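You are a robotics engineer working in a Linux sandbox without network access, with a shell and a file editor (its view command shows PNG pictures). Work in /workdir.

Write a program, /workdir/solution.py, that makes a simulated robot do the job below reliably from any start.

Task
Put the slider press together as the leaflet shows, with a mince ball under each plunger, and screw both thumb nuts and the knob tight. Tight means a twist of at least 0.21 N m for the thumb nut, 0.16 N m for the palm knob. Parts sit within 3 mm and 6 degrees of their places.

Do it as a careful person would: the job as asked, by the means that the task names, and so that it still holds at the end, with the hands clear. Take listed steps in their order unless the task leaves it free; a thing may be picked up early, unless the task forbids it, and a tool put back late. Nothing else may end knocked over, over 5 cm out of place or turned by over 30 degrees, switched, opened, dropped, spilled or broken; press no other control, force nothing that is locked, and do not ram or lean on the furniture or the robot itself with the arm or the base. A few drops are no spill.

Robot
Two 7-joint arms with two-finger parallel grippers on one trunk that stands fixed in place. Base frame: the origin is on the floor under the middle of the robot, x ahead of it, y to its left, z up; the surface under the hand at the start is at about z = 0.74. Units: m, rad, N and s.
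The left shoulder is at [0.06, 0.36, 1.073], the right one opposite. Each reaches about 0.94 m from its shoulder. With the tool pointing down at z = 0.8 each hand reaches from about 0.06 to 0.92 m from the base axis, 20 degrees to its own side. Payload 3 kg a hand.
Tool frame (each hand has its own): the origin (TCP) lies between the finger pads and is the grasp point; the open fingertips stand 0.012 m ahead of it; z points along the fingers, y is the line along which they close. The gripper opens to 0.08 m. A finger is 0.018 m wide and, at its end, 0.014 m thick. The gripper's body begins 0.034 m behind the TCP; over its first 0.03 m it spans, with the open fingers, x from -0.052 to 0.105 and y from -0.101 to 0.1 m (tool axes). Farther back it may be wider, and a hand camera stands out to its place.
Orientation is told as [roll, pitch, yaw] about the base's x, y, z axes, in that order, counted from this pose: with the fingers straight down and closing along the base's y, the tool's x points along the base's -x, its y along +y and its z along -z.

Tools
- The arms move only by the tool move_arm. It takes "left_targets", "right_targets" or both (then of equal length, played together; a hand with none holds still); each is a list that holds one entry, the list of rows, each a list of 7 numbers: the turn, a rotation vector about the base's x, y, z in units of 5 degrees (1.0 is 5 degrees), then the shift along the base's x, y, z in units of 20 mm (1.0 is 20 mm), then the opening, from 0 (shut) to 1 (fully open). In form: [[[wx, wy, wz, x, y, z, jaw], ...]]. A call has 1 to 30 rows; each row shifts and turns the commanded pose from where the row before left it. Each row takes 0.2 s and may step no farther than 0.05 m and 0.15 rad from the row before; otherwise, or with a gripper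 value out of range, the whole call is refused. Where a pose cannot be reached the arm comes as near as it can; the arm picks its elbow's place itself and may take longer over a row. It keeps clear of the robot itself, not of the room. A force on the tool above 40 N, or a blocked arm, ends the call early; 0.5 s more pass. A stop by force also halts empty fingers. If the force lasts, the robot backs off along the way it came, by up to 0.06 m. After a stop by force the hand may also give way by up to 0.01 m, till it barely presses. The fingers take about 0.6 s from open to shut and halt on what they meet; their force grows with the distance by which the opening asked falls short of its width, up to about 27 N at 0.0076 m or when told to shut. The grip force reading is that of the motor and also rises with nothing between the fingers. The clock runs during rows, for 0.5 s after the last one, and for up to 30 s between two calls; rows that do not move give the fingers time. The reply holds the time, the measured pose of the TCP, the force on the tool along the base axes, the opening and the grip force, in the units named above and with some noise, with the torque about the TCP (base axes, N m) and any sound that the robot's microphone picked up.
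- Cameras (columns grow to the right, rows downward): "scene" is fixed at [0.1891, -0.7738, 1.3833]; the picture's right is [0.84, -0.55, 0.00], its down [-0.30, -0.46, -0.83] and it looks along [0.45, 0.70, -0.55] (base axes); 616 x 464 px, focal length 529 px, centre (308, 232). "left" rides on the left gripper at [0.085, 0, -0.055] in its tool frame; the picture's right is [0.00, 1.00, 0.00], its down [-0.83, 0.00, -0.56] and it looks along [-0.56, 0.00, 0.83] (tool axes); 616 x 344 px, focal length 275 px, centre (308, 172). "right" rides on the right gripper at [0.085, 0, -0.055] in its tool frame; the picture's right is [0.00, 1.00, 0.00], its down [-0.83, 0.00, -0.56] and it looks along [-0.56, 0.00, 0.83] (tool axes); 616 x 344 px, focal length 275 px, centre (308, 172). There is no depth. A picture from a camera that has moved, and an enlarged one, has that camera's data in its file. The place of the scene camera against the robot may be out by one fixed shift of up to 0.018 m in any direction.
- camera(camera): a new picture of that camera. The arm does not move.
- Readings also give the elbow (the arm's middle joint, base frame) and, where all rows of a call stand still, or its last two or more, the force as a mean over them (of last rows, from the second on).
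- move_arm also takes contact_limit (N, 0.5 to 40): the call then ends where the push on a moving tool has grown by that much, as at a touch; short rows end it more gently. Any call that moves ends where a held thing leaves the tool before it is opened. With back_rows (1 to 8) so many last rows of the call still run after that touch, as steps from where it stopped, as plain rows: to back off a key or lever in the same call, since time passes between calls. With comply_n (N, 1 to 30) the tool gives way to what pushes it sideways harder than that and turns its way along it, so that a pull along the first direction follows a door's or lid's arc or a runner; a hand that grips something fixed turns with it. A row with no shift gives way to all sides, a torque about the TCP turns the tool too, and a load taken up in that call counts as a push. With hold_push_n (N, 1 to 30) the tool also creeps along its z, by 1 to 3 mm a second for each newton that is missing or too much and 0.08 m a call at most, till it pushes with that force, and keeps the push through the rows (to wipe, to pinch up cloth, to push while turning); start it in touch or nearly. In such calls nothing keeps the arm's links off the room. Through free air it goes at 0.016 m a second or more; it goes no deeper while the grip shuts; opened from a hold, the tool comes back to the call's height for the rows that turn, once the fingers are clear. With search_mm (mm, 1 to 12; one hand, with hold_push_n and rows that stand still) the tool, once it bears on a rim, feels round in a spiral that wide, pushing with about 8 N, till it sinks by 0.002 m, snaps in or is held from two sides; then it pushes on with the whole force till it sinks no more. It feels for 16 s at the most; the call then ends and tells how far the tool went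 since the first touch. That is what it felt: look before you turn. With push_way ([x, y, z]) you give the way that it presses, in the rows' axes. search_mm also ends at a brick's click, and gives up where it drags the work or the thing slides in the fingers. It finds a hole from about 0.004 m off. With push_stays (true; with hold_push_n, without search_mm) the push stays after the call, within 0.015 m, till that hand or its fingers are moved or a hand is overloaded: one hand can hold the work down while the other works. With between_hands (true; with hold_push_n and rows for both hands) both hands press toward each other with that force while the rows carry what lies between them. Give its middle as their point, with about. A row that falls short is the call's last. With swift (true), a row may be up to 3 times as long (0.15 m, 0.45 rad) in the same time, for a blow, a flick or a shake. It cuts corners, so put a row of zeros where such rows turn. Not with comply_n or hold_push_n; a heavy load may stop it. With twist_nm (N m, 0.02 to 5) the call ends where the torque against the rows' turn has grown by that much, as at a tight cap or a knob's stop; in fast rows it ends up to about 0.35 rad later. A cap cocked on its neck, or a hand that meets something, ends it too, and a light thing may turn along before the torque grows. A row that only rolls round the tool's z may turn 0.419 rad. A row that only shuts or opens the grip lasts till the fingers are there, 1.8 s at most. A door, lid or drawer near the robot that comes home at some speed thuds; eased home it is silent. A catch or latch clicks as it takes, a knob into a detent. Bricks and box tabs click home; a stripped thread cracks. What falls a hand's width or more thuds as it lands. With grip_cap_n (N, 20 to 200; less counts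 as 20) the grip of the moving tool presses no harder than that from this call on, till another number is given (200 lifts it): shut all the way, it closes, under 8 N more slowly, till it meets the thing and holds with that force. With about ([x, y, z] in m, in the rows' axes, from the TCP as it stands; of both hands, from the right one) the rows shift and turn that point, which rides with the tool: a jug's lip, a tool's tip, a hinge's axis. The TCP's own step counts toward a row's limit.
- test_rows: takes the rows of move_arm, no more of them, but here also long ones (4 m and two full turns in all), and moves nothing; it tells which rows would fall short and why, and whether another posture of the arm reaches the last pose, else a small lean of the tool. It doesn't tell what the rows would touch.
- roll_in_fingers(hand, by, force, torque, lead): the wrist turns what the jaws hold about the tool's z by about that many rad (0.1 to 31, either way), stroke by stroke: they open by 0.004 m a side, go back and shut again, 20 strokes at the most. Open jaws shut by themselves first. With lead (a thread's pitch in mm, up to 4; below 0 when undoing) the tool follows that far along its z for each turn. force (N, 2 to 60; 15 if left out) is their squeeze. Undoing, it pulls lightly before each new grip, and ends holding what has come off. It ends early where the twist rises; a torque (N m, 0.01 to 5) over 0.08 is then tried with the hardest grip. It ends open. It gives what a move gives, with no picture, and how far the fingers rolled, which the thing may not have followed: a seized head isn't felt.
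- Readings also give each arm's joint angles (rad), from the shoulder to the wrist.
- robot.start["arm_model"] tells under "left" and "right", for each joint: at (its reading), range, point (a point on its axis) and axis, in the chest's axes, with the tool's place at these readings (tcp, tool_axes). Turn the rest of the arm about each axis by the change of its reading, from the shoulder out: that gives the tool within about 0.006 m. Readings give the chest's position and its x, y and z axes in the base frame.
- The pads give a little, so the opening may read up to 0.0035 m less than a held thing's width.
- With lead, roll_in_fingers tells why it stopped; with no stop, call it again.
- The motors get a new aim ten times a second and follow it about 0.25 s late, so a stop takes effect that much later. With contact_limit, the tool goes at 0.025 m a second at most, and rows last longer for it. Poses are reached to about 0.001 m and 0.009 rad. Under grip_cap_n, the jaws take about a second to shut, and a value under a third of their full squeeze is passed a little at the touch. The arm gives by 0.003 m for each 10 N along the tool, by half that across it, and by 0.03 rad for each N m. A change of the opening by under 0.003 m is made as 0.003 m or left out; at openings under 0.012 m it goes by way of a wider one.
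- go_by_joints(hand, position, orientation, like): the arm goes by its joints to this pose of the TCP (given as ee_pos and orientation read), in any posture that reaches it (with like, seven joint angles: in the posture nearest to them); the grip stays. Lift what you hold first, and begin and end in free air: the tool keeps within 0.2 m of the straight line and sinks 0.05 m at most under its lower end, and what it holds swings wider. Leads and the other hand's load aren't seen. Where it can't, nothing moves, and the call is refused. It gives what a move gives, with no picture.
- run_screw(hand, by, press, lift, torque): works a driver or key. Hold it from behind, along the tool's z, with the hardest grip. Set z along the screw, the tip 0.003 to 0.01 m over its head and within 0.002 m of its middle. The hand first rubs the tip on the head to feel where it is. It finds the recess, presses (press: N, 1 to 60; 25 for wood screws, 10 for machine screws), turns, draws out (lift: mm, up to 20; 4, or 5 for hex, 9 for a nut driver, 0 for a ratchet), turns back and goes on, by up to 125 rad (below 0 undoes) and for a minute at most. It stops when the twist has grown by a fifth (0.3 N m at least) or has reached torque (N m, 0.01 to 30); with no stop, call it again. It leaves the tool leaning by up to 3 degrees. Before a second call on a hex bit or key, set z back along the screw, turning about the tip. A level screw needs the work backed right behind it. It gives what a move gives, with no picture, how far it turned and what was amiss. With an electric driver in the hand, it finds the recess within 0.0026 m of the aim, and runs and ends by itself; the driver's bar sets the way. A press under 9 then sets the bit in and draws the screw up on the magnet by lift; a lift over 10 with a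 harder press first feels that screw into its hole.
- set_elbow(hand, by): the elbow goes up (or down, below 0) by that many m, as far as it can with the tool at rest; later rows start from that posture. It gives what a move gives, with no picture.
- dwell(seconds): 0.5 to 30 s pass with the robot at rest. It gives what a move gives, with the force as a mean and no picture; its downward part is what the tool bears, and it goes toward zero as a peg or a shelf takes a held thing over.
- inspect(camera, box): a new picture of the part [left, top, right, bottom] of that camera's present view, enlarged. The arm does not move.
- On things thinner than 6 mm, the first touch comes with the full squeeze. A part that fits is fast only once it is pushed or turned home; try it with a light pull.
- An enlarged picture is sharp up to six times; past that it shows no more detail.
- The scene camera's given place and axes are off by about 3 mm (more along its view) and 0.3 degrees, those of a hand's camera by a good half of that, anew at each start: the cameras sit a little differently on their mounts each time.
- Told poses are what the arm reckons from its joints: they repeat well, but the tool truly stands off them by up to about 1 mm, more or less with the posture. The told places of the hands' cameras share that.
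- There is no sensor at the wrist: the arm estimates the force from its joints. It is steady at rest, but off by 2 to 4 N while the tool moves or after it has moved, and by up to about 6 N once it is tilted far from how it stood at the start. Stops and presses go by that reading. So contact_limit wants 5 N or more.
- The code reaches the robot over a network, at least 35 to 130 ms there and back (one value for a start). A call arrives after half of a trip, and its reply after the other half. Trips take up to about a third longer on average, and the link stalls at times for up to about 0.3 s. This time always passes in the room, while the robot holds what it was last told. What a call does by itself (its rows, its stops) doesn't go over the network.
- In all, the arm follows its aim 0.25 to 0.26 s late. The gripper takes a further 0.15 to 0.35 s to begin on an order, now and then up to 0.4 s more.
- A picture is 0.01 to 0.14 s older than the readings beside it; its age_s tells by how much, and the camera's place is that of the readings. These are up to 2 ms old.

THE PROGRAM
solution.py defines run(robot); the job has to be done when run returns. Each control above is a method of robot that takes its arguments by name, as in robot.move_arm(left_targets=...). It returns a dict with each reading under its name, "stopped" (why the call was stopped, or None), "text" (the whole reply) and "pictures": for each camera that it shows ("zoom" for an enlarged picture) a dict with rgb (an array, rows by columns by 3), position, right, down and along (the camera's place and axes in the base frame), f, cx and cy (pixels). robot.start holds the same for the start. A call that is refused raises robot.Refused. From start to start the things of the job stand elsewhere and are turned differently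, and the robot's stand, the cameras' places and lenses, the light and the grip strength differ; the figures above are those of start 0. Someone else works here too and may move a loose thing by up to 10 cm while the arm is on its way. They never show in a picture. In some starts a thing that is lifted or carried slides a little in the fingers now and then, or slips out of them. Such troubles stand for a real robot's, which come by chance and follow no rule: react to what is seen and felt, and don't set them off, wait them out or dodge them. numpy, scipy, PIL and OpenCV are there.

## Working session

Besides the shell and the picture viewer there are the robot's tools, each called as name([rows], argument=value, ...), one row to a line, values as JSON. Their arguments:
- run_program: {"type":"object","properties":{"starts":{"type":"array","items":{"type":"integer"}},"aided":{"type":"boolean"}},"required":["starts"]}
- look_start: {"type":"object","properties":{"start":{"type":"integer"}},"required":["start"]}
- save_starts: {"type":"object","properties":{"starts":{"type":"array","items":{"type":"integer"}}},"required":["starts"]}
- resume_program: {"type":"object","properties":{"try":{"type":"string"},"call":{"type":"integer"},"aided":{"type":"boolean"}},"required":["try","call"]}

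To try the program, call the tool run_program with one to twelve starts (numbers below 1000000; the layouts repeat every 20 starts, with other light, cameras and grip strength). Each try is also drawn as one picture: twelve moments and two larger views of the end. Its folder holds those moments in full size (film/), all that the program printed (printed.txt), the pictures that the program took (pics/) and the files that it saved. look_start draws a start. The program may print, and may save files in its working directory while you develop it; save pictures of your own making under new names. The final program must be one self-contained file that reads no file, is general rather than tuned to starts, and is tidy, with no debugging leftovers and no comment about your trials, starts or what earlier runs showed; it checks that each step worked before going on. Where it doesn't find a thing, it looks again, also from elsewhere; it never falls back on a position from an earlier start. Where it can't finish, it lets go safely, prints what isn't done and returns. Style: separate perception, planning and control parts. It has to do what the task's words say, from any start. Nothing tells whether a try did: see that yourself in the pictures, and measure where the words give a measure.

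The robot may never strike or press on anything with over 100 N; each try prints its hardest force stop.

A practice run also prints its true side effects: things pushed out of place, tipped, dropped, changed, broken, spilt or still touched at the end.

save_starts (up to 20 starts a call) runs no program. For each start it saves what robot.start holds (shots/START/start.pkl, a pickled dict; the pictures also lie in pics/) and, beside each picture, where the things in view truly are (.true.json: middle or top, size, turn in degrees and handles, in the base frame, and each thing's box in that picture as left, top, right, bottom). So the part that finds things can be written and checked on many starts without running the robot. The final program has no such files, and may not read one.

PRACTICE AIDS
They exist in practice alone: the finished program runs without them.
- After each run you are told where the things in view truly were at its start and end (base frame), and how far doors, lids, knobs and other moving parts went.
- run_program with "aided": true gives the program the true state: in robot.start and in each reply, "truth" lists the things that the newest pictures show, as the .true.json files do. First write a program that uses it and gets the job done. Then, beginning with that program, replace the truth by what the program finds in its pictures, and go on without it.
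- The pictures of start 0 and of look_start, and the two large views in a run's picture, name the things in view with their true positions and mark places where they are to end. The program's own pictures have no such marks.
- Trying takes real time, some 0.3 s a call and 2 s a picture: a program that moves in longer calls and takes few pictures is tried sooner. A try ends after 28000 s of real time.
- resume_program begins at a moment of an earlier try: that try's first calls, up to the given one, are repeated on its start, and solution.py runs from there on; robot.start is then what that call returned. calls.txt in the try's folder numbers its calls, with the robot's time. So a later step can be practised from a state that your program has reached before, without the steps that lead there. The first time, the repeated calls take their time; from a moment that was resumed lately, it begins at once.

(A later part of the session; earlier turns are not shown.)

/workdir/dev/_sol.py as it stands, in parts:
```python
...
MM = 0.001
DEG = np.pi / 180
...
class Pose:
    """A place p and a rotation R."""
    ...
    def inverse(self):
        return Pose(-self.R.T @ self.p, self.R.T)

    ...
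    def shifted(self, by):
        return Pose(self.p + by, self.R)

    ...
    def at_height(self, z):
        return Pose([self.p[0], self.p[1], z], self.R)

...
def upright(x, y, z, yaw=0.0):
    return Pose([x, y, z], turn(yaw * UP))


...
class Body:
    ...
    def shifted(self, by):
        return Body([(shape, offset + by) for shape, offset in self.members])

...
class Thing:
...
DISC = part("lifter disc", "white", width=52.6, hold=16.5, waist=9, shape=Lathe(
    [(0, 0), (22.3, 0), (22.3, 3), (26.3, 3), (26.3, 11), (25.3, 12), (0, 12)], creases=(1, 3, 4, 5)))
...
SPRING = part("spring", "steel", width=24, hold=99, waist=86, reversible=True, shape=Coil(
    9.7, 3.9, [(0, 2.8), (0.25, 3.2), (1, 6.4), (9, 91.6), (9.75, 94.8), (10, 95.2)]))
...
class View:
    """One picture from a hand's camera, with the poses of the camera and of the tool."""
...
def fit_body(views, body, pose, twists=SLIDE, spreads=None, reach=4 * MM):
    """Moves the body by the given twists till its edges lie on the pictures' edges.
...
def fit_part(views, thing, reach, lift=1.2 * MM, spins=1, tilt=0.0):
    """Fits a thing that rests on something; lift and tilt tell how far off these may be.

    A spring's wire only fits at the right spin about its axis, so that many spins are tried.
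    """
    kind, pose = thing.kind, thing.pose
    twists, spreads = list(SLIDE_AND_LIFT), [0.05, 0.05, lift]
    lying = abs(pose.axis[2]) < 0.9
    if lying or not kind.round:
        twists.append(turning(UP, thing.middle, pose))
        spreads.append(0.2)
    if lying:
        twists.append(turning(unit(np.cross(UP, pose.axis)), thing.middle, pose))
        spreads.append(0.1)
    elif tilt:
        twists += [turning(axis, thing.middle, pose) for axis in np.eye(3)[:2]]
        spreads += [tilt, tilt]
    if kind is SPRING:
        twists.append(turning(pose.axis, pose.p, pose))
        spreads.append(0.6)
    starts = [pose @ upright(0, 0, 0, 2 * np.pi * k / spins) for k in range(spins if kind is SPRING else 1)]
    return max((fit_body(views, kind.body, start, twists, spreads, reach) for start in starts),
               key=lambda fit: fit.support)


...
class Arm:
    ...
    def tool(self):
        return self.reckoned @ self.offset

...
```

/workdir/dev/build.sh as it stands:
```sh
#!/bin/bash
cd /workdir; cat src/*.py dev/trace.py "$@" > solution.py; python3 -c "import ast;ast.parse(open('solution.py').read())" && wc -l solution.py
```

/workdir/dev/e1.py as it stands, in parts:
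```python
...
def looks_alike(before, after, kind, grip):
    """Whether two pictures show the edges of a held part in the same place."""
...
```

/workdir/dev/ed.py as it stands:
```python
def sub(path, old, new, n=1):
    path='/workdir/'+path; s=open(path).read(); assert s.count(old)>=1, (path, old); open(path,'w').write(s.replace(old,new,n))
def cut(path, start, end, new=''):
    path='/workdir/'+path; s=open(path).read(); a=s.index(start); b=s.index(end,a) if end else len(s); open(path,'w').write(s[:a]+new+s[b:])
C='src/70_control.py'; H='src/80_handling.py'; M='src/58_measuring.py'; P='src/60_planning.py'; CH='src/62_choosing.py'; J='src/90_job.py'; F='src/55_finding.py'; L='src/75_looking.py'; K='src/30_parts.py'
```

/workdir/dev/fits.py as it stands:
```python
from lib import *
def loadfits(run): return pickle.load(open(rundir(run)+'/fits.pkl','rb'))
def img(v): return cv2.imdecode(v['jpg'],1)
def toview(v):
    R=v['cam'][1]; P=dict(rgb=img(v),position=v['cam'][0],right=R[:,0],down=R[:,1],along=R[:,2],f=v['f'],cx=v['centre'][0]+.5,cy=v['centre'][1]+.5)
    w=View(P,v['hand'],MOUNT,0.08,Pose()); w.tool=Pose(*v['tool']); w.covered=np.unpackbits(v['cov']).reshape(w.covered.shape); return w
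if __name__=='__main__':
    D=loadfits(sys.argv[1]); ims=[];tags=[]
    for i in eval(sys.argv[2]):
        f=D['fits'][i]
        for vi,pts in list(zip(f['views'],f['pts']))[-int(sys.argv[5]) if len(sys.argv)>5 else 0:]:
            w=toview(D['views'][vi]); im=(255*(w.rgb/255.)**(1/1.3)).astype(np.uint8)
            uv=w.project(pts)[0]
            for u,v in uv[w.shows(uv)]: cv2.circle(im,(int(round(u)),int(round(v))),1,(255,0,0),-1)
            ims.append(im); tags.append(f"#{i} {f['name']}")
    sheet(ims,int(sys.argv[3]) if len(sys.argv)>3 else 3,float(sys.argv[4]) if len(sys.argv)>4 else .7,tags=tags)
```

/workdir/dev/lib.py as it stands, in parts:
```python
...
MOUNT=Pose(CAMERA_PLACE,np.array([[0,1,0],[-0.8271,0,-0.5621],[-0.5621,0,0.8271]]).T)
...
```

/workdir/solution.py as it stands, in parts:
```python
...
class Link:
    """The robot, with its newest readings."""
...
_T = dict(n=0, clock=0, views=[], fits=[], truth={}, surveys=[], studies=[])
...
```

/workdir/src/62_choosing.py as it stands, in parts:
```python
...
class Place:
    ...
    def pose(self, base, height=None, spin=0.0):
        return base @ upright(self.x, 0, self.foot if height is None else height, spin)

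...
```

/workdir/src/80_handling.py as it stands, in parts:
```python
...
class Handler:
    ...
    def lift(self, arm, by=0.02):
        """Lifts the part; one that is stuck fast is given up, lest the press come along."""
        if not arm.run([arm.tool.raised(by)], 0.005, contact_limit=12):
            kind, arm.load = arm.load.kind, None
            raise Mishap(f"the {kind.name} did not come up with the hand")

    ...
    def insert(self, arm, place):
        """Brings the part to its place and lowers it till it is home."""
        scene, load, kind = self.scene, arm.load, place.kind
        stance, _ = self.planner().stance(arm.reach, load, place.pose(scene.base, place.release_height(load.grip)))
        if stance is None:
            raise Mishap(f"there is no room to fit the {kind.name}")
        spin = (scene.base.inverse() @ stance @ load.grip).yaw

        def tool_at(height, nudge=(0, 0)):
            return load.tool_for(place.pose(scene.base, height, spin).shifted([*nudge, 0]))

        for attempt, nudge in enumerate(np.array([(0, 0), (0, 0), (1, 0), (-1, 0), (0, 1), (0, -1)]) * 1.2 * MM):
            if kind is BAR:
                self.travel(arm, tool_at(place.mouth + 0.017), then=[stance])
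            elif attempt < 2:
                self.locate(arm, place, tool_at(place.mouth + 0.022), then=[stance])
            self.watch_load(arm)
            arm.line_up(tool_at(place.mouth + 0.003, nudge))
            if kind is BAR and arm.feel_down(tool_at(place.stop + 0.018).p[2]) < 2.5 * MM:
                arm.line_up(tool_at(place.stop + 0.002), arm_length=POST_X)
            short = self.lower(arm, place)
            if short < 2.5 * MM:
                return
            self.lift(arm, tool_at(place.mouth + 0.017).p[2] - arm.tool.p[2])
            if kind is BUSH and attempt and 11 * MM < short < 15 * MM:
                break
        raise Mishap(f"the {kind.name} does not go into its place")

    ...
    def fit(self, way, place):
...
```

```bash
cd /workdir/dev && cat > e2.py <<'E'
from ed import *
sub(F,'''    starts = [pose @ upright(0, 0, 0, 2 * np.pi * k / spins) for k in range(spins if kind is SPRING else 1)]
    return max((fit_body(views, kind.body, start, twists, spreads, reach) for start in starts),
               key=lambda fit: fit.support)
''','''    turns = [upright(0, 0, 0, 2 * np.pi * k / spins) for k in range(spins if kind is SPRING else 1)]

    def best_from(start, within):
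        return max((fit_body(views, kind.body, start @ spin, twists, spreads, within) for spin in turns),
                   key=lambda fit: fit.support)

    rough = best_from(pose, reach)
    if len(turns) < 12:
        return rough
    return max(rough, best_from(rough.pose.at_height(pose.p[2]), 1 * MM), key=lambda fit: fit.support)
''')
sub(H,'''            if short < 2.5 * MM:
                return
            self.lift(arm, tool_at''','''            if short < (25 if kind is SPRING else 2.5) * MM:
                return
            self.lift(arm, tool_at''')
E
python3 e2.py; cat > sp3.py <<'E'
from fits import *
import multiprocessing as mp, time
def one(a):
    run,i=a; D=loadfits(run); f=D['fits'][i]
    vs=[toview(D['views'][v]) for v in f['views']]; end=Pose(*f['end']); p0=Pose(*f['start']); t=time.time()
    r=fit_part(vs,Thing(SPRING,p0),8*MM,1.2*MM,12)
    return f"{a} {r.support:.2f} yaw {r.pose.yaw/DEG:.0f} was {end.yaw/DEG:.0f} d {((r.pose.p-end.p)/MM).round(1)} t {time.time()-t:.1f}"
if __name__=='__main__':
    with mp.Pool(2) as p:
        for o in p.imap(one,[('39:72',98),('39:73',105),('39:73',113),('39:66',97),('39:68',103),('39:63',91),('39:70',90),('39:68',95)]): print(o,flush=True)
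E
cat lib.py | head -12; python3 sp3.py; python3 sp2.py 2>&1 | cut -c1-200
```

```text
import glob,sys,os
sys.path.insert(0,'/workdir/dev')
from sheet import *
import sheet as _s
_src=''.join(open(f).read() for f in sorted(glob.glob('/workdir/src/*.py')))
open('/workdir/dev/_sol.py','w').write(_src)
from _sol import *
np.set_printoptions(precision=4,suppress=True,linewidth=160)
MOUNT=Pose(CAMERA_PLACE,np.array([[0,1,0],[-0.8271,0,-0.5621],[-0.5621,0,0.8271]]).T)
def mkview(l,corr=None):
    h=l['hand']
    return View(l['pic'],h,MOUNT,l['gap'][h],corr or Pose())
('39:72', 98) 0.56 yaw 87 was -175 d [-0.5  0.5  1.4] t 3.0
('39:73', 105) 0.61 yaw 9 was 171 d [ 0.1 -0.  -1.5] t 3.1
('39:73', 113) 0.58 yaw -7 was -168 d [ 0.8  0.5 -2.3] t 2.3
('39:66', 97) 0.50 yaw 72 was -125 d [0.5 0.3 0.4] t 2.2
('39:68', 103) 0.47 yaw 50 was -136 d [-0.4 -0.2  1.9] t 2.4
('39:63', 91) 0.70 yaw -21 was 113 d [ 0.1 -0.4  0.2] t 2.2
('39:70', 90) 0.65 yaw -35 was 3 d [-0.5  0.7  1.8] t 2.3
('39:68', 95) 0.56 yaw -14 was -32 d [-0.2  0.1  0.7] t 2.2
('39:72', 98) start-end [-1.  -1.   1.5] [(0.58, 104, -0.2, 0.3, 1.4), (0.57, 52, -0.3, 0.2, 0.2), (0.52, 157, 0.4, 0.5, 1.5)]
('39:73', 105) start-end [-0.2 -0.6 -1.5] [(0.62, 14, 0.1, -0.0, -1.4), (0.57, -31, 0.4, 0.7, -1.4), (0.57, -72, 0.6, 0.7, -3.0)]
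('39:73', 113) start-end [-1.  -0.8 -0.4] [(0.59, -10, 0.9, 0.6, -2.3), (0.57, 39, 0.9, 0.5, -1.2), (0.57, -74, 0.4, 0.3, -2.7)]
('39:66', 97) start-end [ 0.9 -0.   0.1] [(0.51, 74, 0.0, -0.0, -1.1), (0.49, 29, 0.4, 0.3, -0.6), (0.48, 125, 0.8, 0.4, -0.7)]
('39:68', 103) start-end [-1.7 -2.   1.3] [(0.5, -92, -1.0, -0.5, -0.2), (0.49, 6, -0.7, -0.4, 2.0), (0.48, 59, -0.5, -0.3, 2.7)]
('39:63', 91) start-end [ 0.6 -0.3  0.4] [(0.71, -17, 0.1, -0.4, 0.3), (0.65, 25, 0.3, -0.1, 0.8), (0.64, -68, 0.1, -0.8, -0.3)]
('39:70', 90) start-end [-1.8  0.3  1.2] [(0.66, -35, -0.5, 0.8, 1.8), (0.65, -85, -0.5, 0.8, 0.3), (0.58, 30, 0.7, 0.4, 1.4)]
('39:68', 95) start-end [-0.9 -0.7 -0.6] [(0.57, -13, -0.1, 0.1, 0.7), (0.56, -104, -0.2, 0.0, -2.0), (0.53, 30, 0.7, 0.2, -0.3)]
```

```bash
cd /workdir && dev/build.sh && python3 -m pyflakes solution.py 2>&1 | head
```

```text
2781 solution.py
python3.13: No module named pyflakes
```

run_program(starts=[91,97,64,65,69,74,75,76,78,79,88,92])

```text
start 91: the program ran to its end; ended at 1531 s after 765 calls; force stops 0; side effects: none; picture: runs/040_start91/film.png
truly, at the start (base frame, m): press base middle [0.528, -0.1, 0.817], turned 90.0 degrees; lifter disc middle [0.39, 0.161, 0.746], turned -50.0 degrees; mould ring middle [0.667, 0.089, 0.773], turned 109.0 degrees; mince ball middle [0.477, -0.383, 0.765], turned -4.0 degrees; plunger middle [0.299, 0.159, 0.761], turned -16.0 degrees; lifter disc middle [0.396, 0.302, 0.746], turned -172.0 degrees; mould ring middle [0.482, 0.126, 0.773], turned 90.0 degrees; mince ball middle [0.317, -0.42, 0.76], turned 119.0 degrees; plunger middle [0.326, 0.383, 0.761], turned -34.0 degrees; lifter disc middle [0.681, 0.408, 0.746], turned -33.0 degrees;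 mould ring middle [0.491, 0.319, 0.773], turned 71.0 degrees; mince ball middle [0.679, -0.501, 0.76], turned -110.0 degrees; plunger middle [0.564, 0.225, 0.761], turned 157.0 degrees; press bar middle [0.433, -0.123, 0.753], turned -90.0 degrees; press spring middle [0.694, -0.348, 0.789], turned 142.0 degrees; guide bush middle [0.375, -0.006, 0.75], turned 1.0 degrees
truly, at the end (base frame, m): press base middle [0.528, -0.1, 0.817], turned 90.0 degrees; mould ring middle [0.529, -0.181, 0.791], turned 132.0 degrees; plunger middle [0.529, -0.1, 0.831], turned -23.0 degrees; mould ring middle [0.529, -0.1, 0.791], turned 98.0 degrees; plunger middle [0.528, -0.181, 0.831], turned 5.0 degrees; mould ring middle [0.528, -0.02, 0.791], turned 19.0 degrees; plunger middle [0.528, -0.02, 0.831], turned 112.0 degrees; press bar middle [0.528, -0.1, 0.869], turned -90.0 degrees; press spring middle [0.528, -0.235, 0.807], turned 163.0 degrees; guide bush middle [0.529, -0.235, 0.868], turned 152.0 degrees; thumb nut middle [0.527, 0.035, 0.887], turned 130.0 degrees; thumb nut middle [0.529, -0.235, 0.887], turned 79.0 degrees; palm knob middle [0.528, -0.1, 0.892], turned 75.0 degrees; mince plate middle [0.465, -0.405, 0.747], turned 90.0 degrees; peg holder middle [0.615, -0.38, 0.758], turned -90.0 degrees
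Looking again: the mould ring is not where it was.
The press is put together.

start 97: the program ran to its end; ended at 1593 s after 808 calls; force stops 0; side effects: none; picture: runs/040_start97/film.png
truly, at the start (base frame, m): press base middle [0.458, -0.022, 0.817], turned -90.0 degrees; lifter disc middle [0.252, 0.369, 0.746], turned -74.0 degrees; mould ring middle [0.557, 0.239, 0.773], turned -114.0 degrees; mince ball middle [0.257, -0.126, 0.76], turned 130.0 degrees; plunger middle [0.678, 0.389, 0.761], turned -175.0 degrees; lifter disc middle [0.433, 0.523, 0.746], turned -57.0 degrees; mould ring middle [0.452, 0.305, 0.773], turned 3.0 degrees; mince ball middle [0.631, -0.11, 0.76], turned -72.0 degrees; plunger middle [0.37, 0.394, 0.761], turned 78.0 degrees; lifter disc middle [0.516, 0.445, 0.746], turned 78.0 degrees; mould ring middle [0.541, 0.329, 0.773], turned 177.0 degrees; mince ball middle [0.476, -0.276, 0.765], turned -113.0 degrees; plunger middle [0.245, 0.252, 0.761], turned -169.0 degrees; press bar middle [0.342, 0.08, 0.753], turned -99.0 degrees; press spring middle [0.56, -0.153, 0.789], turned 14.0 degrees; guide bush middle [0.422, 0.194, 0.75], turned -51.0 degrees
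truly, at the end (base frame, m): press base middle [0.457, -0.022, 0.817], turned -90.0 degrees; mould ring middle [0.458, 0.059, 0.791], turned -159.0 degrees; plunger middle [0.458, -0.023, 0.831], turned 140.0 degrees; mould ring middle [0.456, -0.102, 0.791], turned -42.0 degrees; plunger middle [0.456, -0.101, 0.831], turned 17.0 degrees; mould ring middle [0.458, -0.022, 0.791], turned 162.0 degrees; plunger middle [0.457, 0.058, 0.831], turned -177.0 degrees; press bar middle [0.457, -0.021, 0.869], turned -90.0 degrees; press spring middle [0.459, 0.114, 0.807], turned 30.0 degrees; guide bush middle [0.458, 0.114, 0.868], turned -46.0 degrees; press spring middle [0.455, -0.157, 0.807], turned 131.0 degrees; guide bush middle [0.456, -0.156, 0.868], turned -4.0 degrees; thumb nut middle [0.456, -0.157, 0.887], turned -36.0 degrees; thumb nut middle [0.458, 0.113, 0.887], turned 61.0 degrees; palm knob middle [0.457, -0.021, 0.892], turned -70.0 degrees; mince plate middle [0.422, -0.314, 0.747], turned 93.0 degrees
The press is put together.

start 64: the program ran to its end; ended at 1209 s after 808 calls; force stops 0; side effects: none; picture: runs/040_start64/film.png
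truly, at the start (base frame, m): press base middle [0.637, -0.138, 0.817], turned -85.0 degrees; lifter disc middle [0.742, 0.182, 0.746], turned 122.0 degrees; mould ring middle [0.773, -0.09, 0.773], turned -7.0 degrees; mince ball middle [0.78, -0.318, 0.76], turned -17.0 degrees; plunger middle [0.518, 0.34, 0.761], turned -165.0 degrees; lifter disc middle [0.755, 0.061, 0.746], turned -148.0 degrees; mould ring middle [0.404, 0.186, 0.773], turned -173.0 degrees; mince ball middle [0.784, -0.53, 0.76], turned -96.0 degrees; plunger middle [0.682, 0.274, 0.761], turned 163.0 degrees; lifter disc middle [0.556, 0.153, 0.746], turned -129.0 degrees; mould ring middle [0.764, 0.322, 0.773], turned 86.0 degrees; mince ball middle [0.62, -0.606, 0.76], turned -165.0 degrees; plunger middle [0.443, 0.001, 0.761], turned 105.0 degrees; press bar middle [0.525, -0.13, 0.753], turned -93.0 degrees; press spring middle [0.874, -0.406, 0.789], turned -139.0 degrees; guide bush middle [0.396, -0.265, 0.75], turned 177.0 degrees
truly, at the end (base frame, m): press base middle [0.637, -0.163, 0.817], turned -85.0 degrees; mould ring middle [0.644, -0.243, 0.791], turned 36.0 degrees; plunger middle [0.637, -0.164, 0.831], turned 154.0 degrees; mould ring middle [0.637, -0.163, 0.791], turned 178.0 degrees; plunger middle [0.631, -0.084, 0.831], turned 123.0 degrees; mould ring middle [0.63, -0.083, 0.791], turned 33.0 degrees; plunger middle [0.644, -0.243, 0.831], turned 127.0 degrees; press bar middle [0.739, -0.079, 0.823], turned -24.0 degrees; press spring middle [0.622, -0.029, 0.807], turned -96.0 degrees; guide bush middle [0.853, -0.13, 0.77], turned -120.0 degrees; press spring middle [0.65, -0.299, 0.807], turned 44.0 degrees; guide bush middle [0.626, -0.03,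 0.888], turned -96.0 degrees; thumb nut middle [0.439, -0.12, 0.748], turned -169.0 degrees; thumb nut middle [0.427, -0.538, 0.748], turned 163.0 degrees; palm knob middle [0.422, -0.393, 0.761], turned 157.0 degrees; mince plate middle [0.565, -0.45, 0.747], turned 90.0 degrees
Looking again: the guide bush does not sit in its place.
Looking again: the right arm did not get where it was sent.
Looking again: the guide bush did not come up with the hand.
Looking again: no guide bush was found.
Looking again: the hand met something beside the guide bush.
Looking again: the hand met something beside the guide bush.
Looking again: no hand can bring a guide bush to its place.
Looking again: the hand met something beside the guide bush.
Looking again: no hand can bring a guide bush to its place.
Not fitted: 1 x guide bush, 2 x thumb nut, 1 x palm knob

start 65: the program ran to its end; ended at 1486 s after 718 calls; force stops 0; side effects: none; picture: runs/040_start65/film.png
truly, at the start (base frame, m): press base middle [0.604, -0.053, 0.817], turned -90.0 degrees; lifter disc middle [0.37, 0.288, 0.746], turned 87.0 degrees; mould ring middle [0.56, 0.182, 0.773], turned -42.0 degrees; mince ball middle [0.505, -0.419, 0.765], turned 4.0 degrees; plunger middle [0.799, 0.282, 0.761], turned -13.0 degrees; lifter disc middle [0.427, 0.393, 0.746], turned 156.0 degrees; mould ring middle [0.715, 0.064, 0.773], turned 150.0 degrees; mince ball middle [0.754, -0.407, 0.76], turned -103.0 degrees; plunger middle [0.578, 0.335, 0.761], turned -28.0 degrees; lifter disc middle [0.463, 0.249, 0.746], turned 166.0 degrees; mould ring middle [0.769, 0.378, 0.773], turned -29.0 degrees; mince ball middle [0.582, -0.294, 0.76], turned 89.0 degrees; plunger middle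 [0.363, 0.202, 0.761], turned 10.0 degrees; press bar middle [0.466, -0.051, 0.753], turned -96.0 degrees; press spring middle [0.831, -0.372, 0.789], turned 162.0 degrees; guide bush middle [0.682, 0.205, 0.75], turned -30.0 degrees
truly, at the end (base frame, m): press base middle [0.604, -0.052, 0.817], turned -90.0 degrees; mould ring middle [0.604, -0.052, 0.791], turned -56.0 degrees; plunger middle [0.604, -0.053, 0.831], turned -43.0 degrees; mould ring middle [0.604, -0.133, 0.791], turned 180.0 degrees; mince ball middle [0.61, 0.026, 0.79], turned -156.0 degrees; plunger middle [0.604, 0.027, 0.831], turned -88.0 degrees; mould ring middle [0.604, 0.028, 0.791], turned -89.0 degrees; mince ball middle [0.605, -0.052, 0.79], turned 82.0 degrees; plunger middle [0.604, -0.134, 0.831], turned -12.0 degrees; press bar middle [0.605, -0.052, 0.869], turned -90.0 degrees; press spring middle [0.605, -0.187, 0.807], turned 177.0 degrees; guide bush middle [0.604, 0.083, 0.868], turned -38.0 degrees; press spring middle [0.605, 0.084, 0.807], turned -104.0 degrees; guide bush middle [0.604, -0.187, 0.868], turned -128.0 degrees; thumb nut middle [0.605, 0.083, 0.887], turned -56.0 degrees; thumb nut middle [0.604, -0.187, 0.887], turned 0.0 degrees
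The press is put together.

start 69: the program did not end by itself; ended at 509 s after 417 calls; force stops 0; side effects: sp spring0 is still touched; picture: runs/040_start69/film.png
truly, at the start (base frame, m): press base middle [0.521, -0.036, 0.817], turned -86.0 degrees; lifter disc middle [0.4, 0.175, 0.746], turned 85.0 degrees; mould ring middle [0.663, 0.043, 0.773], turned 7.0 degrees; mince ball middle [0.41, -0.425, 0.765], turned -142.0 degrees; plunger middle [0.459, 0.36, 0.761], turned -107.0 degrees; lifter disc middle [0.336, 0.411, 0.746], turned 6.0 degrees; mould ring middle [0.538, 0.305, 0.773], turned -2.0 degrees; mince ball middle [0.738, -0.431, 0.76], turned -94.0 degrees; plunger middle [0.682, 0.136, 0.761], turned -123.0 degrees; lifter disc middle [0.31, 0.18, 0.746], turned 120.0 degrees; mould ring middle [0.666, 0.314, 0.773], turned -139.0 degrees; mince ball middle [0.362, -0.284, 0.76], turned 39.0 degrees; plunger middle [0.31, 0.291, 0.761], turned -103.0 degrees; press bar middle [0.404, -0.047, 0.753], turned -87.0 degrees; press spring middle [0.711, -0.281, 0.789], turned 32.0 degrees; guide bush middle [0.311, -0.193, 0.75], turned -26.0 degrees
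truly, at the end (base frame, m): press base middle [0.521, -0.036, 0.817], turned -86.0 degrees; mould ring middle [0.526, -0.116, 0.791], turned 40.0 degrees; plunger middle [0.515, 0.043, 0.831], turned -163.0 degrees; mould ring middle [0.521, -0.037, 0.791], turned -36.0 degrees; plunger middle [0.521, -0.037, 0.831], turned -141.0 degrees; mould ring middle [0.515, 0.044, 0.791], turned 172.0 degrees; plunger middle [0.526, -0.116, 0.831], turned -39.0 degrees; press bar middle [0.448, 0.43, 0.753], turned 34.0 degrees; press spring middle [0.543, -0.204, 0.964], turned 47.0 degrees; guide bush middle [0.311, -0.193, 0.75], turned -26.0 degrees; press spring middle [0.512, 0.099, 0.807], turned 51.0 degrees; guide bush middle [0.426, 0.251, 0.75], turned -114.0 degrees; thumb nut middle [0.318, -0.017, 0.748], turned -30.0 degrees; thumb nut middle [0.624, -0.057, 0.748], turned 165.0 degrees; palm knob middle [0.289, -0.277, 0.761], turned 100.0 degrees; peg holder middle [0.615, -0.33, 0.758], turned -90.0 degrees

start 74: the program ran to its end; ended at 1692 s after 784 calls; force stops 0; side effects: none; picture: runs/040_start74/film.png
truly, at the start (base frame, m): press base middle [0.458, -0.123, 0.817], turned -89.0 degrees; lifter disc middle [0.617, -0.007, 0.746], turned 49.0 degrees; mould ring middle [0.408, 0.126, 0.773], turned -12.0 degrees; mince ball middle [0.673, -0.419, 0.76], turned 14.0 degrees; plunger middle [0.543, 0.133, 0.761], turned -63.0 degrees; lifter disc middle [0.305, 0.12, 0.746], turned -111.0 degrees; mould ring middle [0.274, -0.003, 0.773], turned -125.0 degrees; mince ball middle [0.323, -0.483, 0.76], turned 18.0 degrees; plunger middle [0.328, 0.353, 0.761], turned -44.0 degrees; lifter disc middle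 [0.372, 0.251, 0.746], turned 38.0 degrees; mould ring middle [0.511, 0.282, 0.773], turned -178.0 degrees; mince ball middle [0.288, -0.353, 0.76], turned 91.0 degrees; plunger middle [0.522, 0.406, 0.761], turned -98.0 degrees; press bar middle [0.37, -0.1, 0.753], turned -90.0 degrees; press spring middle [0.6, -0.158, 0.789], turned 5.0 degrees; guide bush middle [0.255, -0.131, 0.75], turned 65.0 degrees
truly, at the end (base frame, m): press base middle [0.456, -0.125, 0.817], turned -89.0 degrees; mould ring middle [0.454, -0.044, 0.791], turned -34.0 degrees; plunger middle [0.457, -0.206, 0.831], turned -48.0 degrees; mould ring middle [0.458, -0.205, 0.791], turned -124.0 degrees; plunger middle [0.455, -0.125, 0.831], turned -96.0 degrees; mould ring middle [0.455, -0.125, 0.791], turned 138.0 degrees; plunger middle [0.454, -0.045, 0.831], turned -165.0 degrees; press bar middle [0.455, -0.125, 0.869], turned 91.0 degrees; press spring middle [0.459, -0.259, 0.807], turned -1.0 degrees; guide bush middle [0.458, -0.26, 0.868], turned 92.0 degrees; thumb nut middle [0.458, -0.26, 0.887], turned 148.0 degrees; palm knob middle [0.455, -0.125, 0.892], turned 31.0 degrees; mince plate middle [0.415, -0.4, 0.747], turned 90.0 degrees; peg holder middle [0.565, -0.38, 0.758], turned -90.0 degrees
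Looking again: the palm knob is not where it was.
The press is put together.

start 75: the program ran to its end; ended at 1461 s after 752 calls; force stops 0; side effects: none; picture: runs/040_start75/film.png
truly, at the start (base frame, m): press base middle [0.571, -0.006, 0.817], turned -88.0 degrees; lifter disc middle [0.405, 0.437, 0.746], turned 29.0 degrees; mould ring middle [0.706, 0.111, 0.773], turned 176.0 degrees; mince ball middle [0.38, -0.382, 0.76], turned -88.0 degrees; plunger middle [0.682, 0.194, 0.761], turned 98.0 degrees; lifter disc middle [0.383, 0.309, 0.746], turned -147.0 degrees; mould ring middle [0.812, 0.427, 0.773], turned 132.0 degrees; mince ball middle [0.579, -0.335, 0.765], turned 136.0 degrees; plunger middle [0.727, 0.293, 0.761], turned 28.0 degrees; lifter disc middle [0.475, 0.28, 0.746], turned 143.0 degrees; mould ring middle [0.52, 0.498, 0.773], turned 31.0 degrees; mince ball middle [0.577, -0.267, 0.766], turned -85.0 degrees; plunger middle [0.532, 0.376, 0.761], turned 64.0 degrees; press bar middle [0.476, -0.033, 0.753], turned -88.0 degrees; press spring middle [0.73, -0.315, 0.789], turned -170.0 degrees; guide bush middle [0.316, -0.043, 0.75], turned -58.0 degrees
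truly, at the end (base frame, m): press base middle [0.57, -0.007, 0.817], turned -88.0 degrees; mould ring middle [0.573, -0.086, 0.791], turned -107.0 degrees; mould ring middle [0.568, 0.072, 0.791], turned 66.0 degrees; plunger middle [0.572, -0.008, 0.831], turned 0.0 degrees; mould ring middle [0.571, -0.007, 0.791], turned -20.0 degrees; plunger middle [0.573, -0.086, 0.831], turned 14.0 degrees; press bar middle [0.57, -0.006, 0.869], turned -88.0 degrees; press spring middle [0.576, -0.143, 0.807], turned -154.0 degrees; guide bush middle [0.574, -0.141, 0.868], turned -89.0 degrees; press spring middle [0.566, 0.127, 0.807], turned -101.0 degrees; thumb nut middle [0.566, 0.128, 0.887], turned 105.0 degrees; thumb nut middle [0.575, -0.142, 0.887], turned 82.0 degrees; palm knob middle [0.57, -0.006, 0.892], turned 19.0 degrees; mince plate middle [0.521, -0.308, 0.747], turned 91.0 degrees
Looking again: the spring did not come up with the hand.
The press is put together.

start 76: the program ran to its end; ended at 1392 s after 892 calls; force stops 0; side effects: none; picture: runs/040_start76/film.png
truly, at the start (base frame, m): press base middle [0.474, -0.131, 0.817], turned -86.0 degrees; lifter disc middle [0.262, 0.092, 0.746], turned -91.0 degrees; mould ring middle [0.6, 0.015, 0.773], turned 127.0 degrees; mince ball middle [0.445, -0.591, 0.76], turned 21.0 degrees; plunger middle [0.566, 0.213, 0.761], turned 125.0 degrees; lifter disc middle [0.533, 0.114, 0.746], turned 12.0 degrees; mould ring middle [0.45, 0.169, 0.773], turned 86.0 degrees; mince ball middle [0.358, -0.475, 0.765], turned 96.0 degrees; plunger middle [0.402, 0.088, 0.761], turned -96.0 degrees; lifter disc middle [0.383, 0.347, 0.746], turned -106.0 degrees;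 mould ring middle [0.698, 0.251, 0.773], turned 110.0 degrees; mince ball middle [0.229, -0.399, 0.76], turned -54.0 degrees; plunger middle [0.513, 0.328, 0.761], turned -20.0 degrees; press bar middle [0.372, -0.164, 0.753], turned -89.0 degrees; press spring middle [0.55, -0.56, 0.789], turned -52.0 degrees; guide bush middle [0.365, 0.234, 0.75], turned 26.0 degrees
truly, at the end (base frame, m): press base middle [0.474, -0.131, 0.817], turned -86.0 degrees; mould ring middle [0.474, -0.132, 0.791], turned 116.0 degrees; mince ball middle [0.467, -0.048, 0.79], turned 2.0 degrees; plunger middle [0.586, 0.204, 0.761], turned 131.0 degrees; mould ring middle [0.478, -0.21, 0.791], turned -138.0 degrees; mince ball middle [0.475, -0.131, 0.79], turned 145.0 degrees; plunger middle [0.402, 0.088, 0.761], turned -96.0 degrees; mould ring middle [0.469, -0.05, 0.791], turned 61.0 degrees; mince ball middle [0.229, -0.399, 0.76], turned -54.0 degrees; plunger middle [0.513, 0.328, 0.761], turned -20.0 degrees; press bar middle [0.272, 0.151, 0.753], turned -89.0 degrees; press spring middle [0.55, -0.56, 0.789], turned -52.0 degrees; guide bush middle [0.365, 0.234, 0.75], turned 26.0 degrees; press spring middle [0.579, -0.178, 0.789], turned 28.0 degrees; guide bush middle [0.268, -0.182, 0.75], turned 96.0 degrees; thumb nut middle [0.317, -0.038, 0.748], turned -168.0 degrees
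Looking again: the lifter disc is not where it was.
Looking again: the right arm did not get where it was sent.
Looking again: the left arm did not get where it was sent.
Looking again: no mince ball was found.
Looking again: no mince ball was found.
Looking again: the fingers did not close on the mince ball.
Looking again: the fingers did not close on the mince ball.
Looking again: no mince ball was found.
Looking again: no mince ball was found.
Looking again: the fingers did not close on the mince ball.
Looking again: the fingers did not close on the mince ball.
Looking again: the fingers did not close on the mince ball.
Not fitted: 1 x mince ball, 3 x plunger, 2 x spring, 1 x press bar, 2 x guide bush, 2 x thumb nut, 1 x palm knob

start 78: the program did not end by itself; ended at 96 s after 56 calls; force stops 0; side effects: sp disc2 is still touched; picture: runs/040_start78/film.png
truly, at the start (base frame, m): press base middle [0.612, -0.063, 0.817], turned 93.0 degrees; lifter disc middle [0.35, -0.099, 0.746], turned 53.0 degrees; mould ring middle [0.28, 0.126, 0.773], turned -100.0 degrees; mince ball middle [0.499, -0.148, 0.76], turned -126.0 degrees; plunger middle [0.384, 0.141, 0.761], turned -142.0 degrees; lifter disc middle [0.662, 0.153, 0.746], turned 69.0 degrees; mould ring middle [0.402, 0.254, 0.773], turned 77.0 degrees; mince ball middle [0.474, -0.363, 0.765], turned -69.0 degrees; plunger middle [0.528, 0.212, 0.761], turned 172.0 degrees; lifter disc middle [0.332, 0.353, 0.746], turned -6.0 degrees; mould ring middle [0.756, 0.299, 0.773], turned -130.0 degrees; mince ball middle [0.452, -0.541, 0.76], turned -133.0 degrees; plunger middle [0.531, 0.365, 0.761], turned -73.0 degrees; press bar middle [0.426, -0.083, 0.753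], turned -89.0 degrees; press spring middle [0.482, -0.217, 0.789], turned -152.0 degrees; guide bush middle [0.486, 0.045, 0.75], turned -24.0 degrees
truly, at the end (base frame, m): press base middle [0.612, -0.063, 0.817], turned 93.0 degrees; lifter disc middle [0.35, -0.099, 0.746], turned 53.0 degrees; mould ring middle [0.28, 0.126, 0.773], turned -100.0 degrees; mince ball middle [0.499, -0.148, 0.76], turned -126.0 degrees; plunger middle [0.384, 0.141, 0.761], turned -142.0 degrees; lifter disc middle [0.662, 0.153, 0.746], turned 69.0 degrees; mould ring middle [0.402, 0.254, 0.773], turned 77.0 degrees; mince ball middle [0.474, -0.363, 0.765], turned -69.0 degrees; plunger middle [0.528, 0.212, 0.761], turned 172.0 degrees; lifter disc middle [0.61, -0.062, 0.791], turned -85.0 degrees; mould ring middle [0.756, 0.299, 0.773], turned -130.0 degrees; mince ball middle [0.452, -0.541, 0.76], turned -133.0 degrees; plunger middle [0.531, 0.365, 0.761], turned -73.0 degrees; press bar middle [0.426, -0.083, 0.753], turned -89.0 degrees; press spring middle [0.482, -0.217, 0.789], turned -152.0 degrees; guide bush middle [0.486, 0.045, 0.75], turned -24.0 degrees

start 79: the program ran to its end; ended at 1939 s after 1087 calls; force stops 1, the hardest at 40 N; side effects: none; picture: runs/040_start79/film.png
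truly, at the start (base frame, m): press base middle [0.543, -0.007, 0.817], turned -92.0 degrees; lifter disc middle [0.428, 0.223, 0.746], turned 9.0 degrees; mould ring middle [0.565, 0.224, 0.773], turned 103.0 degrees; mince ball middle [0.355, -0.421, 0.76], turned 110.0 degrees; lifter disc middle [0.439, 0.529, 0.746], turned -58.0 degrees; mould ring middle [0.566, 0.366, 0.773], turned 24.0 degrees; mince ball middle [0.341, -0.158, 0.76], turned 170.0 degrees; plunger middle [0.687, 0.258, 0.761], turned -45.0 degrees; mould ring middle [0.75, 0.407, 0.773], turned -10.0 degrees; mince ball middle [0.535, -0.295, 0.766], turned 86.0 degrees; plunger middle [0.652, 0.115, 0.761], turned 80.0 degrees; press bar middle [0.425, -0.016, 0.753], turned -90.0 degrees; press spring middle [0.794, -0.221, 0.789], turned -89.0 degrees; guide bush middle [0.406, 0.343, 0.75], turned 101.0 degrees; press spring middle [0.697, -0.421, 0.789], turned 86.0 degrees; guide bush middle [0.318, 0.0, 0.75], turned 48.0 degrees
truly, at the end (base frame, m): press base middle [0.531, 0.013, 0.817], turned -87.0 degrees; mould ring middle [0.534, -0.067, 0.791], turned 98.0 degrees; plunger middle [0.531, 0.013, 0.831], turned 115.0 degrees; mould ring middle [0.53, 0.013, 0.791], turned -11.0 degrees; plunger middle [0.534, -0.068, 0.831], turned -88.0 degrees; mould ring middle [0.526, 0.093, 0.791], turned -74.0 degrees; plunger middle [0.527, 0.093, 0.831], turned 47.0 degrees; press bar middle [0.531, 0.013, 0.869], turned -87.0 degrees; press spring middle [0.537, -0.122, 0.807], turned -80.0 degrees; guide bush middle [0.524, 0.147, 0.868], turned 82.0 degrees; press spring middle [0.524, 0.148, 0.807], turned 146.0 degrees; guide bush middle [0.538, -0.122, 0.868], turned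 20.0 degrees; thumb nut middle [0.538, -0.122, 0.887], turned -66.0 degrees; thumb nut middle [0.524, 0.148, 0.887], turned 113.0 degrees; palm knob middle [0.312, -0.337, 0.761], turned 100.0 degrees; mince plate middle [0.465, -0.3, 0.747], turned 90.0 degrees
Looking again: the lifter disc is not where it was.
Looking again: the left arm did not get where it was sent.
Looking again: the left arm did not get where it was sent.
Looking again: the guide bush does not sit in its place.
Looking again: the thumb nut did not come tight.
Looking again: the fingers did not close on the thumb nut.
Looking again: no hand can bring a thumb nut to its place.
Looking again: the hand met something beside the thumb nut.
Looking again: the hand met something beside the thumb nut.
Looking again: no hand can bring a thumb nut to its place.
Looking again: no hand can bring a thumb nut to its place.
Looking again: no hand can bring a thumb nut to its place.
Looking again: no hand can bring a thumb nut to its place.
Not fitted: 1 x thumb nut, 1 x palm knob

start 88: the program ran to its end; ended at 1560 s after 780 calls; force stops 0; side effects: none; picture: runs/040_start88/film.png
truly, at the start (base frame, m): press base middle [0.582, -0.114, 0.817], turned -88.0 degrees; lifter disc middle [0.586, 0.277, 0.746], turned 119.0 degrees; mould ring middle [0.693, 0.091, 0.773], turned -102.0 degrees; mince ball middle [0.477, -0.411, 0.765], turned 176.0 degrees; plunger middle [0.378, 0.103, 0.761], turned 126.0 degrees; lifter disc middle [0.499, 0.396, 0.746], turned -165.0 degrees; mould ring middle [0.72, 0.184, 0.773], turned 121.0 degrees; mince ball middle [0.748, -0.246, 0.76], turned 58.0 degrees; plunger middle [0.604, 0.155, 0.761], turned 82.0 degrees; lifter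 disc middle [0.398, 0.238, 0.746], turned 27.0 degrees; mould ring middle [0.492, 0.116, 0.773], turned 76.0 degrees; mince ball middle [0.355, -0.373, 0.76], turned 92.0 degrees; plunger middle [0.766, 0.324, 0.761], turned -131.0 degrees; press bar middle [0.443, -0.124, 0.753], turned 83.0 degrees; press spring middle [0.73, -0.366, 0.789], turned 2.0 degrees; guide bush middle [0.379, 0.375, 0.75], turned 16.0 degrees
truly, at the end (base frame, m): press base middle [0.581, -0.112, 0.817], turned -88.0 degrees; mould ring middle [0.584, -0.193, 0.791], turned -77.0 degrees; plunger middle [0.583, -0.192, 0.831], turned 151.0 degrees; mould ring middle [0.577, -0.032, 0.791], turned 48.0 degrees; plunger middle [0.58, -0.112, 0.831], turned 61.0 degrees; mould ring middle [0.58, -0.112, 0.791], turned 63.0 degrees; plunger middle [0.577, -0.032, 0.831], turned 170.0 degrees; press bar middle [0.581, -0.112, 0.869], turned 92.0 degrees; press spring middle [0.585, -0.248, 0.807], turned 14.0 degrees; press spring middle [0.574, 0.024, 0.807], turned 74.0 degrees; guide bush middle [0.587, -0.248, 0.868], turned -9.0 degrees; thumb nut middle [0.586, -0.247, 0.887], turned -149.0 degrees; thumb nut middle [0.575, 0.022, 0.887], turned 179.0 degrees; palm knob middle [0.581, -0.112, 0.892], turned 138.0 degrees; mince plate middle [0.489, -0.432, 0.747], turned 92.0 degrees
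Looking again: the thumb nut is not where it was.
The press is put together.

start 92: the program ran to its end; ended at 1511 s after 805 calls; force stops 0; side effects: none; picture: runs/040_start92/film.png
truly, at the start (base frame, m): press base middle [0.565, -0.057, 0.817], turned -90.0 degrees; lifter disc middle [0.375, 0.309, 0.746], turned -63.0 degrees; mould ring middle [0.712, -0.025, 0.773], turned 63.0 degrees; mince ball middle [0.684, -0.115, 0.76], turned -119.0 degrees; plunger middle [0.529, 0.455, 0.761], turned 86.0 degrees; lifter disc middle [0.634, 0.195, 0.746], turned 134.0 degrees; mould ring middle [0.608, 0.307, 0.773], turned -166.0 degrees; mince ball middle [0.479, -0.395, 0.766], turned -114.0 degrees; plunger middle [0.407, 0.173, 0.761], turned -154.0 degrees; lifter disc middle [0.458, 0.369, 0.746], turned -80.0 degrees; mould ring middle [0.777, 0.454, 0.773], turned -44.0 degrees; mince ball middle [0.661, -0.47, 0.76], turned -125.0 degrees; plunger middle [0.475, 0.286, 0.761], turned -1.0 degrees; press bar middle [0.47, -0.05, 0.753], turned -90.0 degrees; press spring middle [0.746, -0.358, 0.789], turned 92.0 degrees; guide bush middle [0.378, -0.139, 0.75], turned 88.0 degrees
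truly, at the end (base frame, m): press base middle [0.564, -0.055, 0.817], turned -89.0 degrees; mould ring middle [0.565, -0.135, 0.791], turned 94.0 degrees; plunger middle [0.564, -0.055, 0.831], turned 34.0 degrees; mould ring middle [0.563, 0.025, 0.791], turned 142.0 degrees; plunger middle [0.566, -0.135, 0.831], turned -176.0 degrees; mould ring middle [0.564, -0.055, 0.791], turned -89.0 degrees; plunger middle [0.563, 0.026, 0.831], turned -51.0 degrees; press bar middle [0.564, -0.055, 0.869], turned -89.0 degrees; press spring middle [0.566, -0.189, 0.807], turned 110.0 degrees; guide bush middle [0.566, -0.19, 0.868], turned 69.0 degrees; press spring middle [0.562, 0.08, 0.807], turned -59.0 degrees; guide bush middle [0.563, 0.08, 0.868], turned -38.0 degrees; thumb nut middle [0.562, 0.08, 0.887], turned 149.0 degrees; thumb nut middle [0.565, -0.19, 0.887], turned 116.0 degrees; palm knob middle [0.564, -0.055, 0.892], turned -78.0 degrees; mince plate middle [0.512, -0.334, 0.747], turned 89.0 degrees
The press is put together.
```

```bash
cd /workdir; for s in 69 78; do ls runs/040_start$s | head -20; tail -c 600 runs/040_start$s/printed.txt; tail -n 8 runs/040_start$s/trace.txt | cut -c1-200; tail -n 3 runs/040_start$s/calls.txt | cut -c1-300; done
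```

```text
calls.txt
film
film.png
pics
printed.txt
solution.py
trace.txt
[406 499]     fit#88 part spring sup0.61 n1095 d [ 0.2 -0.   0. ] rot [ 0.  0. -0.]
[408 501]     lineup 2 [ 0.9  0.4 -0.8] [ 0.1 -0.2 -0.6] yaw6
[409 502]     move r [ 711.8 -281.    98. ] F [0.7 0.1 0.6] Tz0.07 gap24.1 gf44 
[410 502]     fit#89 held spring sup0.65 n392 d [ 0.1 -0.   0.1] rot [ 0.3 -0.   0. ]
[410 502]     fit#90 held spring sup0.66 n391 d [ 0.1 -0.   0. ] rot [ 0. -0.  0.]
[411 503]     move r [ 712.8 -280.6  116.9] F [ 0.8  1.2 -1.3] Tz0.05 gap24.1 gf44 
[411 503] INSERT spring 0.135
[416 508]     fit#91 mark  sup0.73 n552 d [-0.2  0.8  0.5] rot [0. 0. 0.]
415 508.5 s move_arm
416 508.5 s inspect
417 508.7 s inspect
calls.txt
film
film.png
pics
printed.txt
solution.py
trace.txt
[46 85]     feel short-0.0 drift [  0.2   0.  -20.9]
[47 85]     fit#1 part disc sup0.74 n685 d [-0.1  0.1  0.2] rot [0. 0. 0.]
[48 87]     move l [331.8 352.1  17.4] F [ 0.1 -0.3 -0.2] Tz-0.02 gap50.9 gf26 
[49 87]     fit#2 held disc sup0.83 n245 d [-0.  -0.7 -0. ] rot [ 0.1 -0.   0. ]
[49 87]     fit#3 held disc sup0.85 n244 d [0. 0. 0.] rot [ 0.1 -0.  -0. ]
[50 89]     move l [331.9 350.9  38.2] F [ 1.1 -0.1 -1.1] Tz-0.19 gap50.9 gf26 
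[50 89] INSERT disc 0.0
[55 96]     fit#4 mark  sup0.68 n998 d [0.5 1.2 0.3] rot [-0.1  0.   0.2]
54 96.1 s move_arm
55 96.2 s inspect
56 96.4 s inspect
```

```bash
cd /workdir && cat dev/ev.sh; for s in 64 76 79; do echo == $s; grep -n "MISHAP\|SLID\|SHORT\|UNTANGLE\|ASTRAY\|STRAYS" runs/040_start$s/trace.txt | cut -d: -f2- | cut -c1-200 | head -24; done
```

```text
#!/bin/bash
# events of all starts of a run
for d in /workdir/runs/$1_start*; do echo "== $(basename $d)"; grep -E "left the tool|SLID|thud|MISHAP|ASTRAY|TAKE|PUTDOWN|SHORT|passed its limit|Traceback" $d/trace.txt | sed 's/stopped in //; s/  */ /g; s/F \[[^]]*\] Tz[-0-9.]* //' | cut -c1-${3:-150} | awk '/TAKE/{t=$0;next}{if(t!=""){print t;t=""} print}' | head -${2:-14}; done
== 64
[524 687]     ASTRAY bush 
[524 687] MISHAP the guide bush does not sit in its place
[587 800] MISHAP the right arm did not get where it was sent
[629 887] MISHAP the guide bush did not come up with the hand
[672 977] MISHAP no guide bush was found
[711 1067] MISHAP the hand met something beside the guide bush
[740 1115] MISHAP the hand met something beside the guide bush
[761 1142] MISHAP no hand can bring a guide bush to its place
[786 1180] MISHAP the hand met something beside the guide bush
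[808 1209] MISHAP no hand can bring a guide bush to its place
== 76
[70 116] MISHAP the lifter disc is not where it was
[154 248] MISHAP the right arm did not get where it was sent
[219 355]     SLID [ 2.6  0.2 21.3] tilt0.4
[239 382] MISHAP the left arm did not get where it was sent
[446 682] MISHAP no mince ball was found
[512 789] MISHAP no mince ball was found
[561 866] MISHAP the fingers did not close on the mince ball
[609 942] MISHAP the fingers did not close on the mince ball
[676 1052] MISHAP no mince ball was found
[736 1151] MISHAP no mince ball was found
[794 1240] MISHAP the fingers did not close on the mince ball
[841 1311] MISHAP the fingers did not close on the mince ball
[891 1388] MISHAP the fingers did not close on the mince ball
== 79
[44 77] MISHAP the lifter disc is not where it was
[135 202] MISHAP the left arm did not get where it was sent
[371 491]     SLID [ 9.9 -0.2 35.1] tilt14.5
[430 548] MISHAP the left arm did not get where it was sent
[639 830]     ASTRAY bush 
[639 830] MISHAP the guide bush does not sit in its place
[864 1567] MISHAP the thumb nut did not come tight
[903 1653] MISHAP the fingers did not close on the thumb nut
[953 1744] MISHAP no hand can bring a thumb nut to its place
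[980 1814] MISHAP the hand met something beside the thumb nut
[1007 1852] MISHAP the hand met something beside the thumb nut
[1027 1872] MISHAP no hand can bring a thumb nut to its place
[1046 1894] MISHAP no hand can bring a thumb nut to its place
[1068 1919] MISHAP no hand can bring a thumb nut to its place
[1087 1939] MISHAP no hand can bring a thumb nut to its place
```

```bash
cd /workdir/dev && ls ../runs/040_start78/pics | tail -8; cat > cr1.py <<'E'
import cv2, numpy as np, faulthandler
faulthandler.enable()
print(cv2.__version__)
rng=np.random.default_rng(0)
for ch in (3,1,2):
  for k in range(400):
    im=rng.random((344,616,ch)).astype(np.float32)
    n=rng.integers(130,600)
    px=(rng.random((1089,n,2))*[816,544]-100).astype(np.float32)
    cv2.remap(im,px[...,0],px[...,1],cv2.INTER_LINEAR,borderMode=cv2.BORDER_REPLICATE)
  print(ch,'ok',flush=True)
E
python3 cr1.py 2>&1 | tail -8
```

```text
060_zoom.json
060_zoom.png
065_zoom.json
065_zoom.png
067_zoom.json
067_zoom.png
068_zoom.json
068_zoom.png
4.12.0
3 ok
1 ok
2 ok
```

```bash
cd /workdir/dev && cat ../runs/040_start78/pics/068_zoom.json; echo; cat > cr2.py <<'E'
from fits import *
import faulthandler, json, time, resource
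faulthandler.enable()
def load(n,run):
    j=json.load(open(f'/workdir/runs/{run}/pics/{n}.json')); j['rgb']=cv2.imread(f'/workdir/runs/{run}/pics/{n}.png')[...,::-1].copy()
    return j
run='040_start78'
import os
names=sorted(f[:-5] for f in os.listdir(f'/workdir/runs/{run}/pics') if f.endswith('zoom.json'))[-5:]
print(names)
a,b=load(names[-4],run),load(names[-1],run)
print({k:v for k,v in a.items() if k!='rgb'})
va,vb=[View(p,'left',MOUNT,0.051,Pose()) for p in (a,b)]
grip=va.tool.inverse()@upright(.332,.353,.74,0)
for k in range(300):
    g=grip.shifted(np.random.randn(3)*MM)
    r=looks_alike(va,vb,DISC,g)
print(r, resource.getrusage(0).ru_maxrss)
E
python3 cr2.py 2>&1 | tail -12 | cut -c1-300
```

```text
{"position": [0.6166, 0.0065, 0.8771], "right": [0.9973, -0.0746, -0.0021], "down": [-0.0696, -0.9409, 0.3313], "along": [-0.0267, -0.3303, -0.9436], "f": 517.7, "cx": 307.1, "cy": 20.7, "age_s": 0.031}
['058_zoom', '060_zoom', '065_zoom', '067_zoom', '068_zoom']
{'position': [0.267, 0.3711, 0.8324], 'right': [0.2586, 0.966, -0.0037], 'down': [0.9119, -0.2429, 0.3308], 'along': [0.3187, -0.0889, -0.9437], 'f': 584.8, 'cx': 302.7, 'cy': -21.2, 'age_s': 0.041}
True 387188
```

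```bash
cd /workdir/dev && cat > cr3.py <<'E'
import cv2, numpy as np, faulthandler, sys, mmap, ctypes
faulthandler.enable()
libc=ctypes.CDLL(None)
def guarded(shape,end):
    n=int(np.prod(shape))*4; pages=(n+4095)//4096
    m=mmap.mmap(-1,(pages+2)*4096); addr=ctypes.addressof(ctypes.c_char.from_buffer(m))
    libc.mprotect(ctypes.c_void_p(addr),4096,0); libc.mprotect(ctypes.c_void_p(addr+(pages+1)*4096),4096,0)
    return np.frombuffer(m,np.float32,n//4,4096+(pages*4096-n if end else 0)).reshape(shape)
ch,how=int(sys.argv[1]),int(sys.argv[2]); rng=np.random.default_rng(0)
for k in range(60):
    im=guarded((344,616,ch),k%2); im[:]=rng.random(im.shape)
    n=rng.integers(15,600)
    px=(rng.random((1089,n,2))*[636,364]-10).astype(np.float32) if k%4<2 else (rng.random((1089,n,2))*[6,4]+[611,341]).astype(np.float32)
    cv2.remap(im,px[...,0],px[...,1],how,borderMode=cv2.BORDER_REPLICATE)
print(ch,how,'ok')
E
for c in 1 2 3; do for h in 1 2; do python3 cr3.py $c $h 2>&1 | head -1; done; done; grep -n "sample(\|cv2.remap" ../src/*.py | cut -c1-150
```

```text
1 1 ok
1 2 ok
2 1 ok
2 2 ok
3 1 ok
3 2 ok
../src/40_edges.py:90:def sample(image, pixels, how=cv2.INTER_LINEAR):
../src/40_edges.py:92:    return cv2.remap(image, pixels[..., 0], pixels[..., 1], how, borderMode=cv2.BORDER_REPLICATE)
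../src/40_edges.py:126:        profile = sum(sample(tones, lines + k * beside, cv2.INTER_CUBIC) for k in (-1, 0, 1)) / 3
../src/50_survey.py:98:        total = sum(sample(np.float32(c.layers[name]), pixels) * weight
../src/58_measuring.py:56:    return sample(doubled, view.project(view.tool.apply(points))[0])
```

```bash
cd /workdir && cp solution.py dev/sol_040.py && cat > dev/r.py <<'E'
import faulthandler, resource
_fh_file = open('fault.txt', 'w'); faulthandler.enable(_fh_file)
print(resource.getrlimit(resource.RLIMIT_AS), resource.getrlimit(resource.RLIMIT_DATA), resource.getrlimit(resource.RLIMIT_STACK), cv2.getNumThreads(), file=_fh_file, flush=True)
_c2 = Link.call
def _lim(self, name, **k):
    if _T['n'] > 62: raise RuntimeError('limit')
    return _c2(self, name, **k)
Link.call = _lim
_la = looks_alike
def looks_alike(a, b, kind, grip):
    pickle.dump((a.rgb, b.rgb, a.camera.p, a.camera.R, b.camera.p, b.camera.R, grip.p, grip.R), open('la.pkl', 'wb'))
    for _ in range(20): r = _la(a, b, kind, grip)
    return r
E
dev/build.sh dev/r.py
```

```text
2794 solution.py
```

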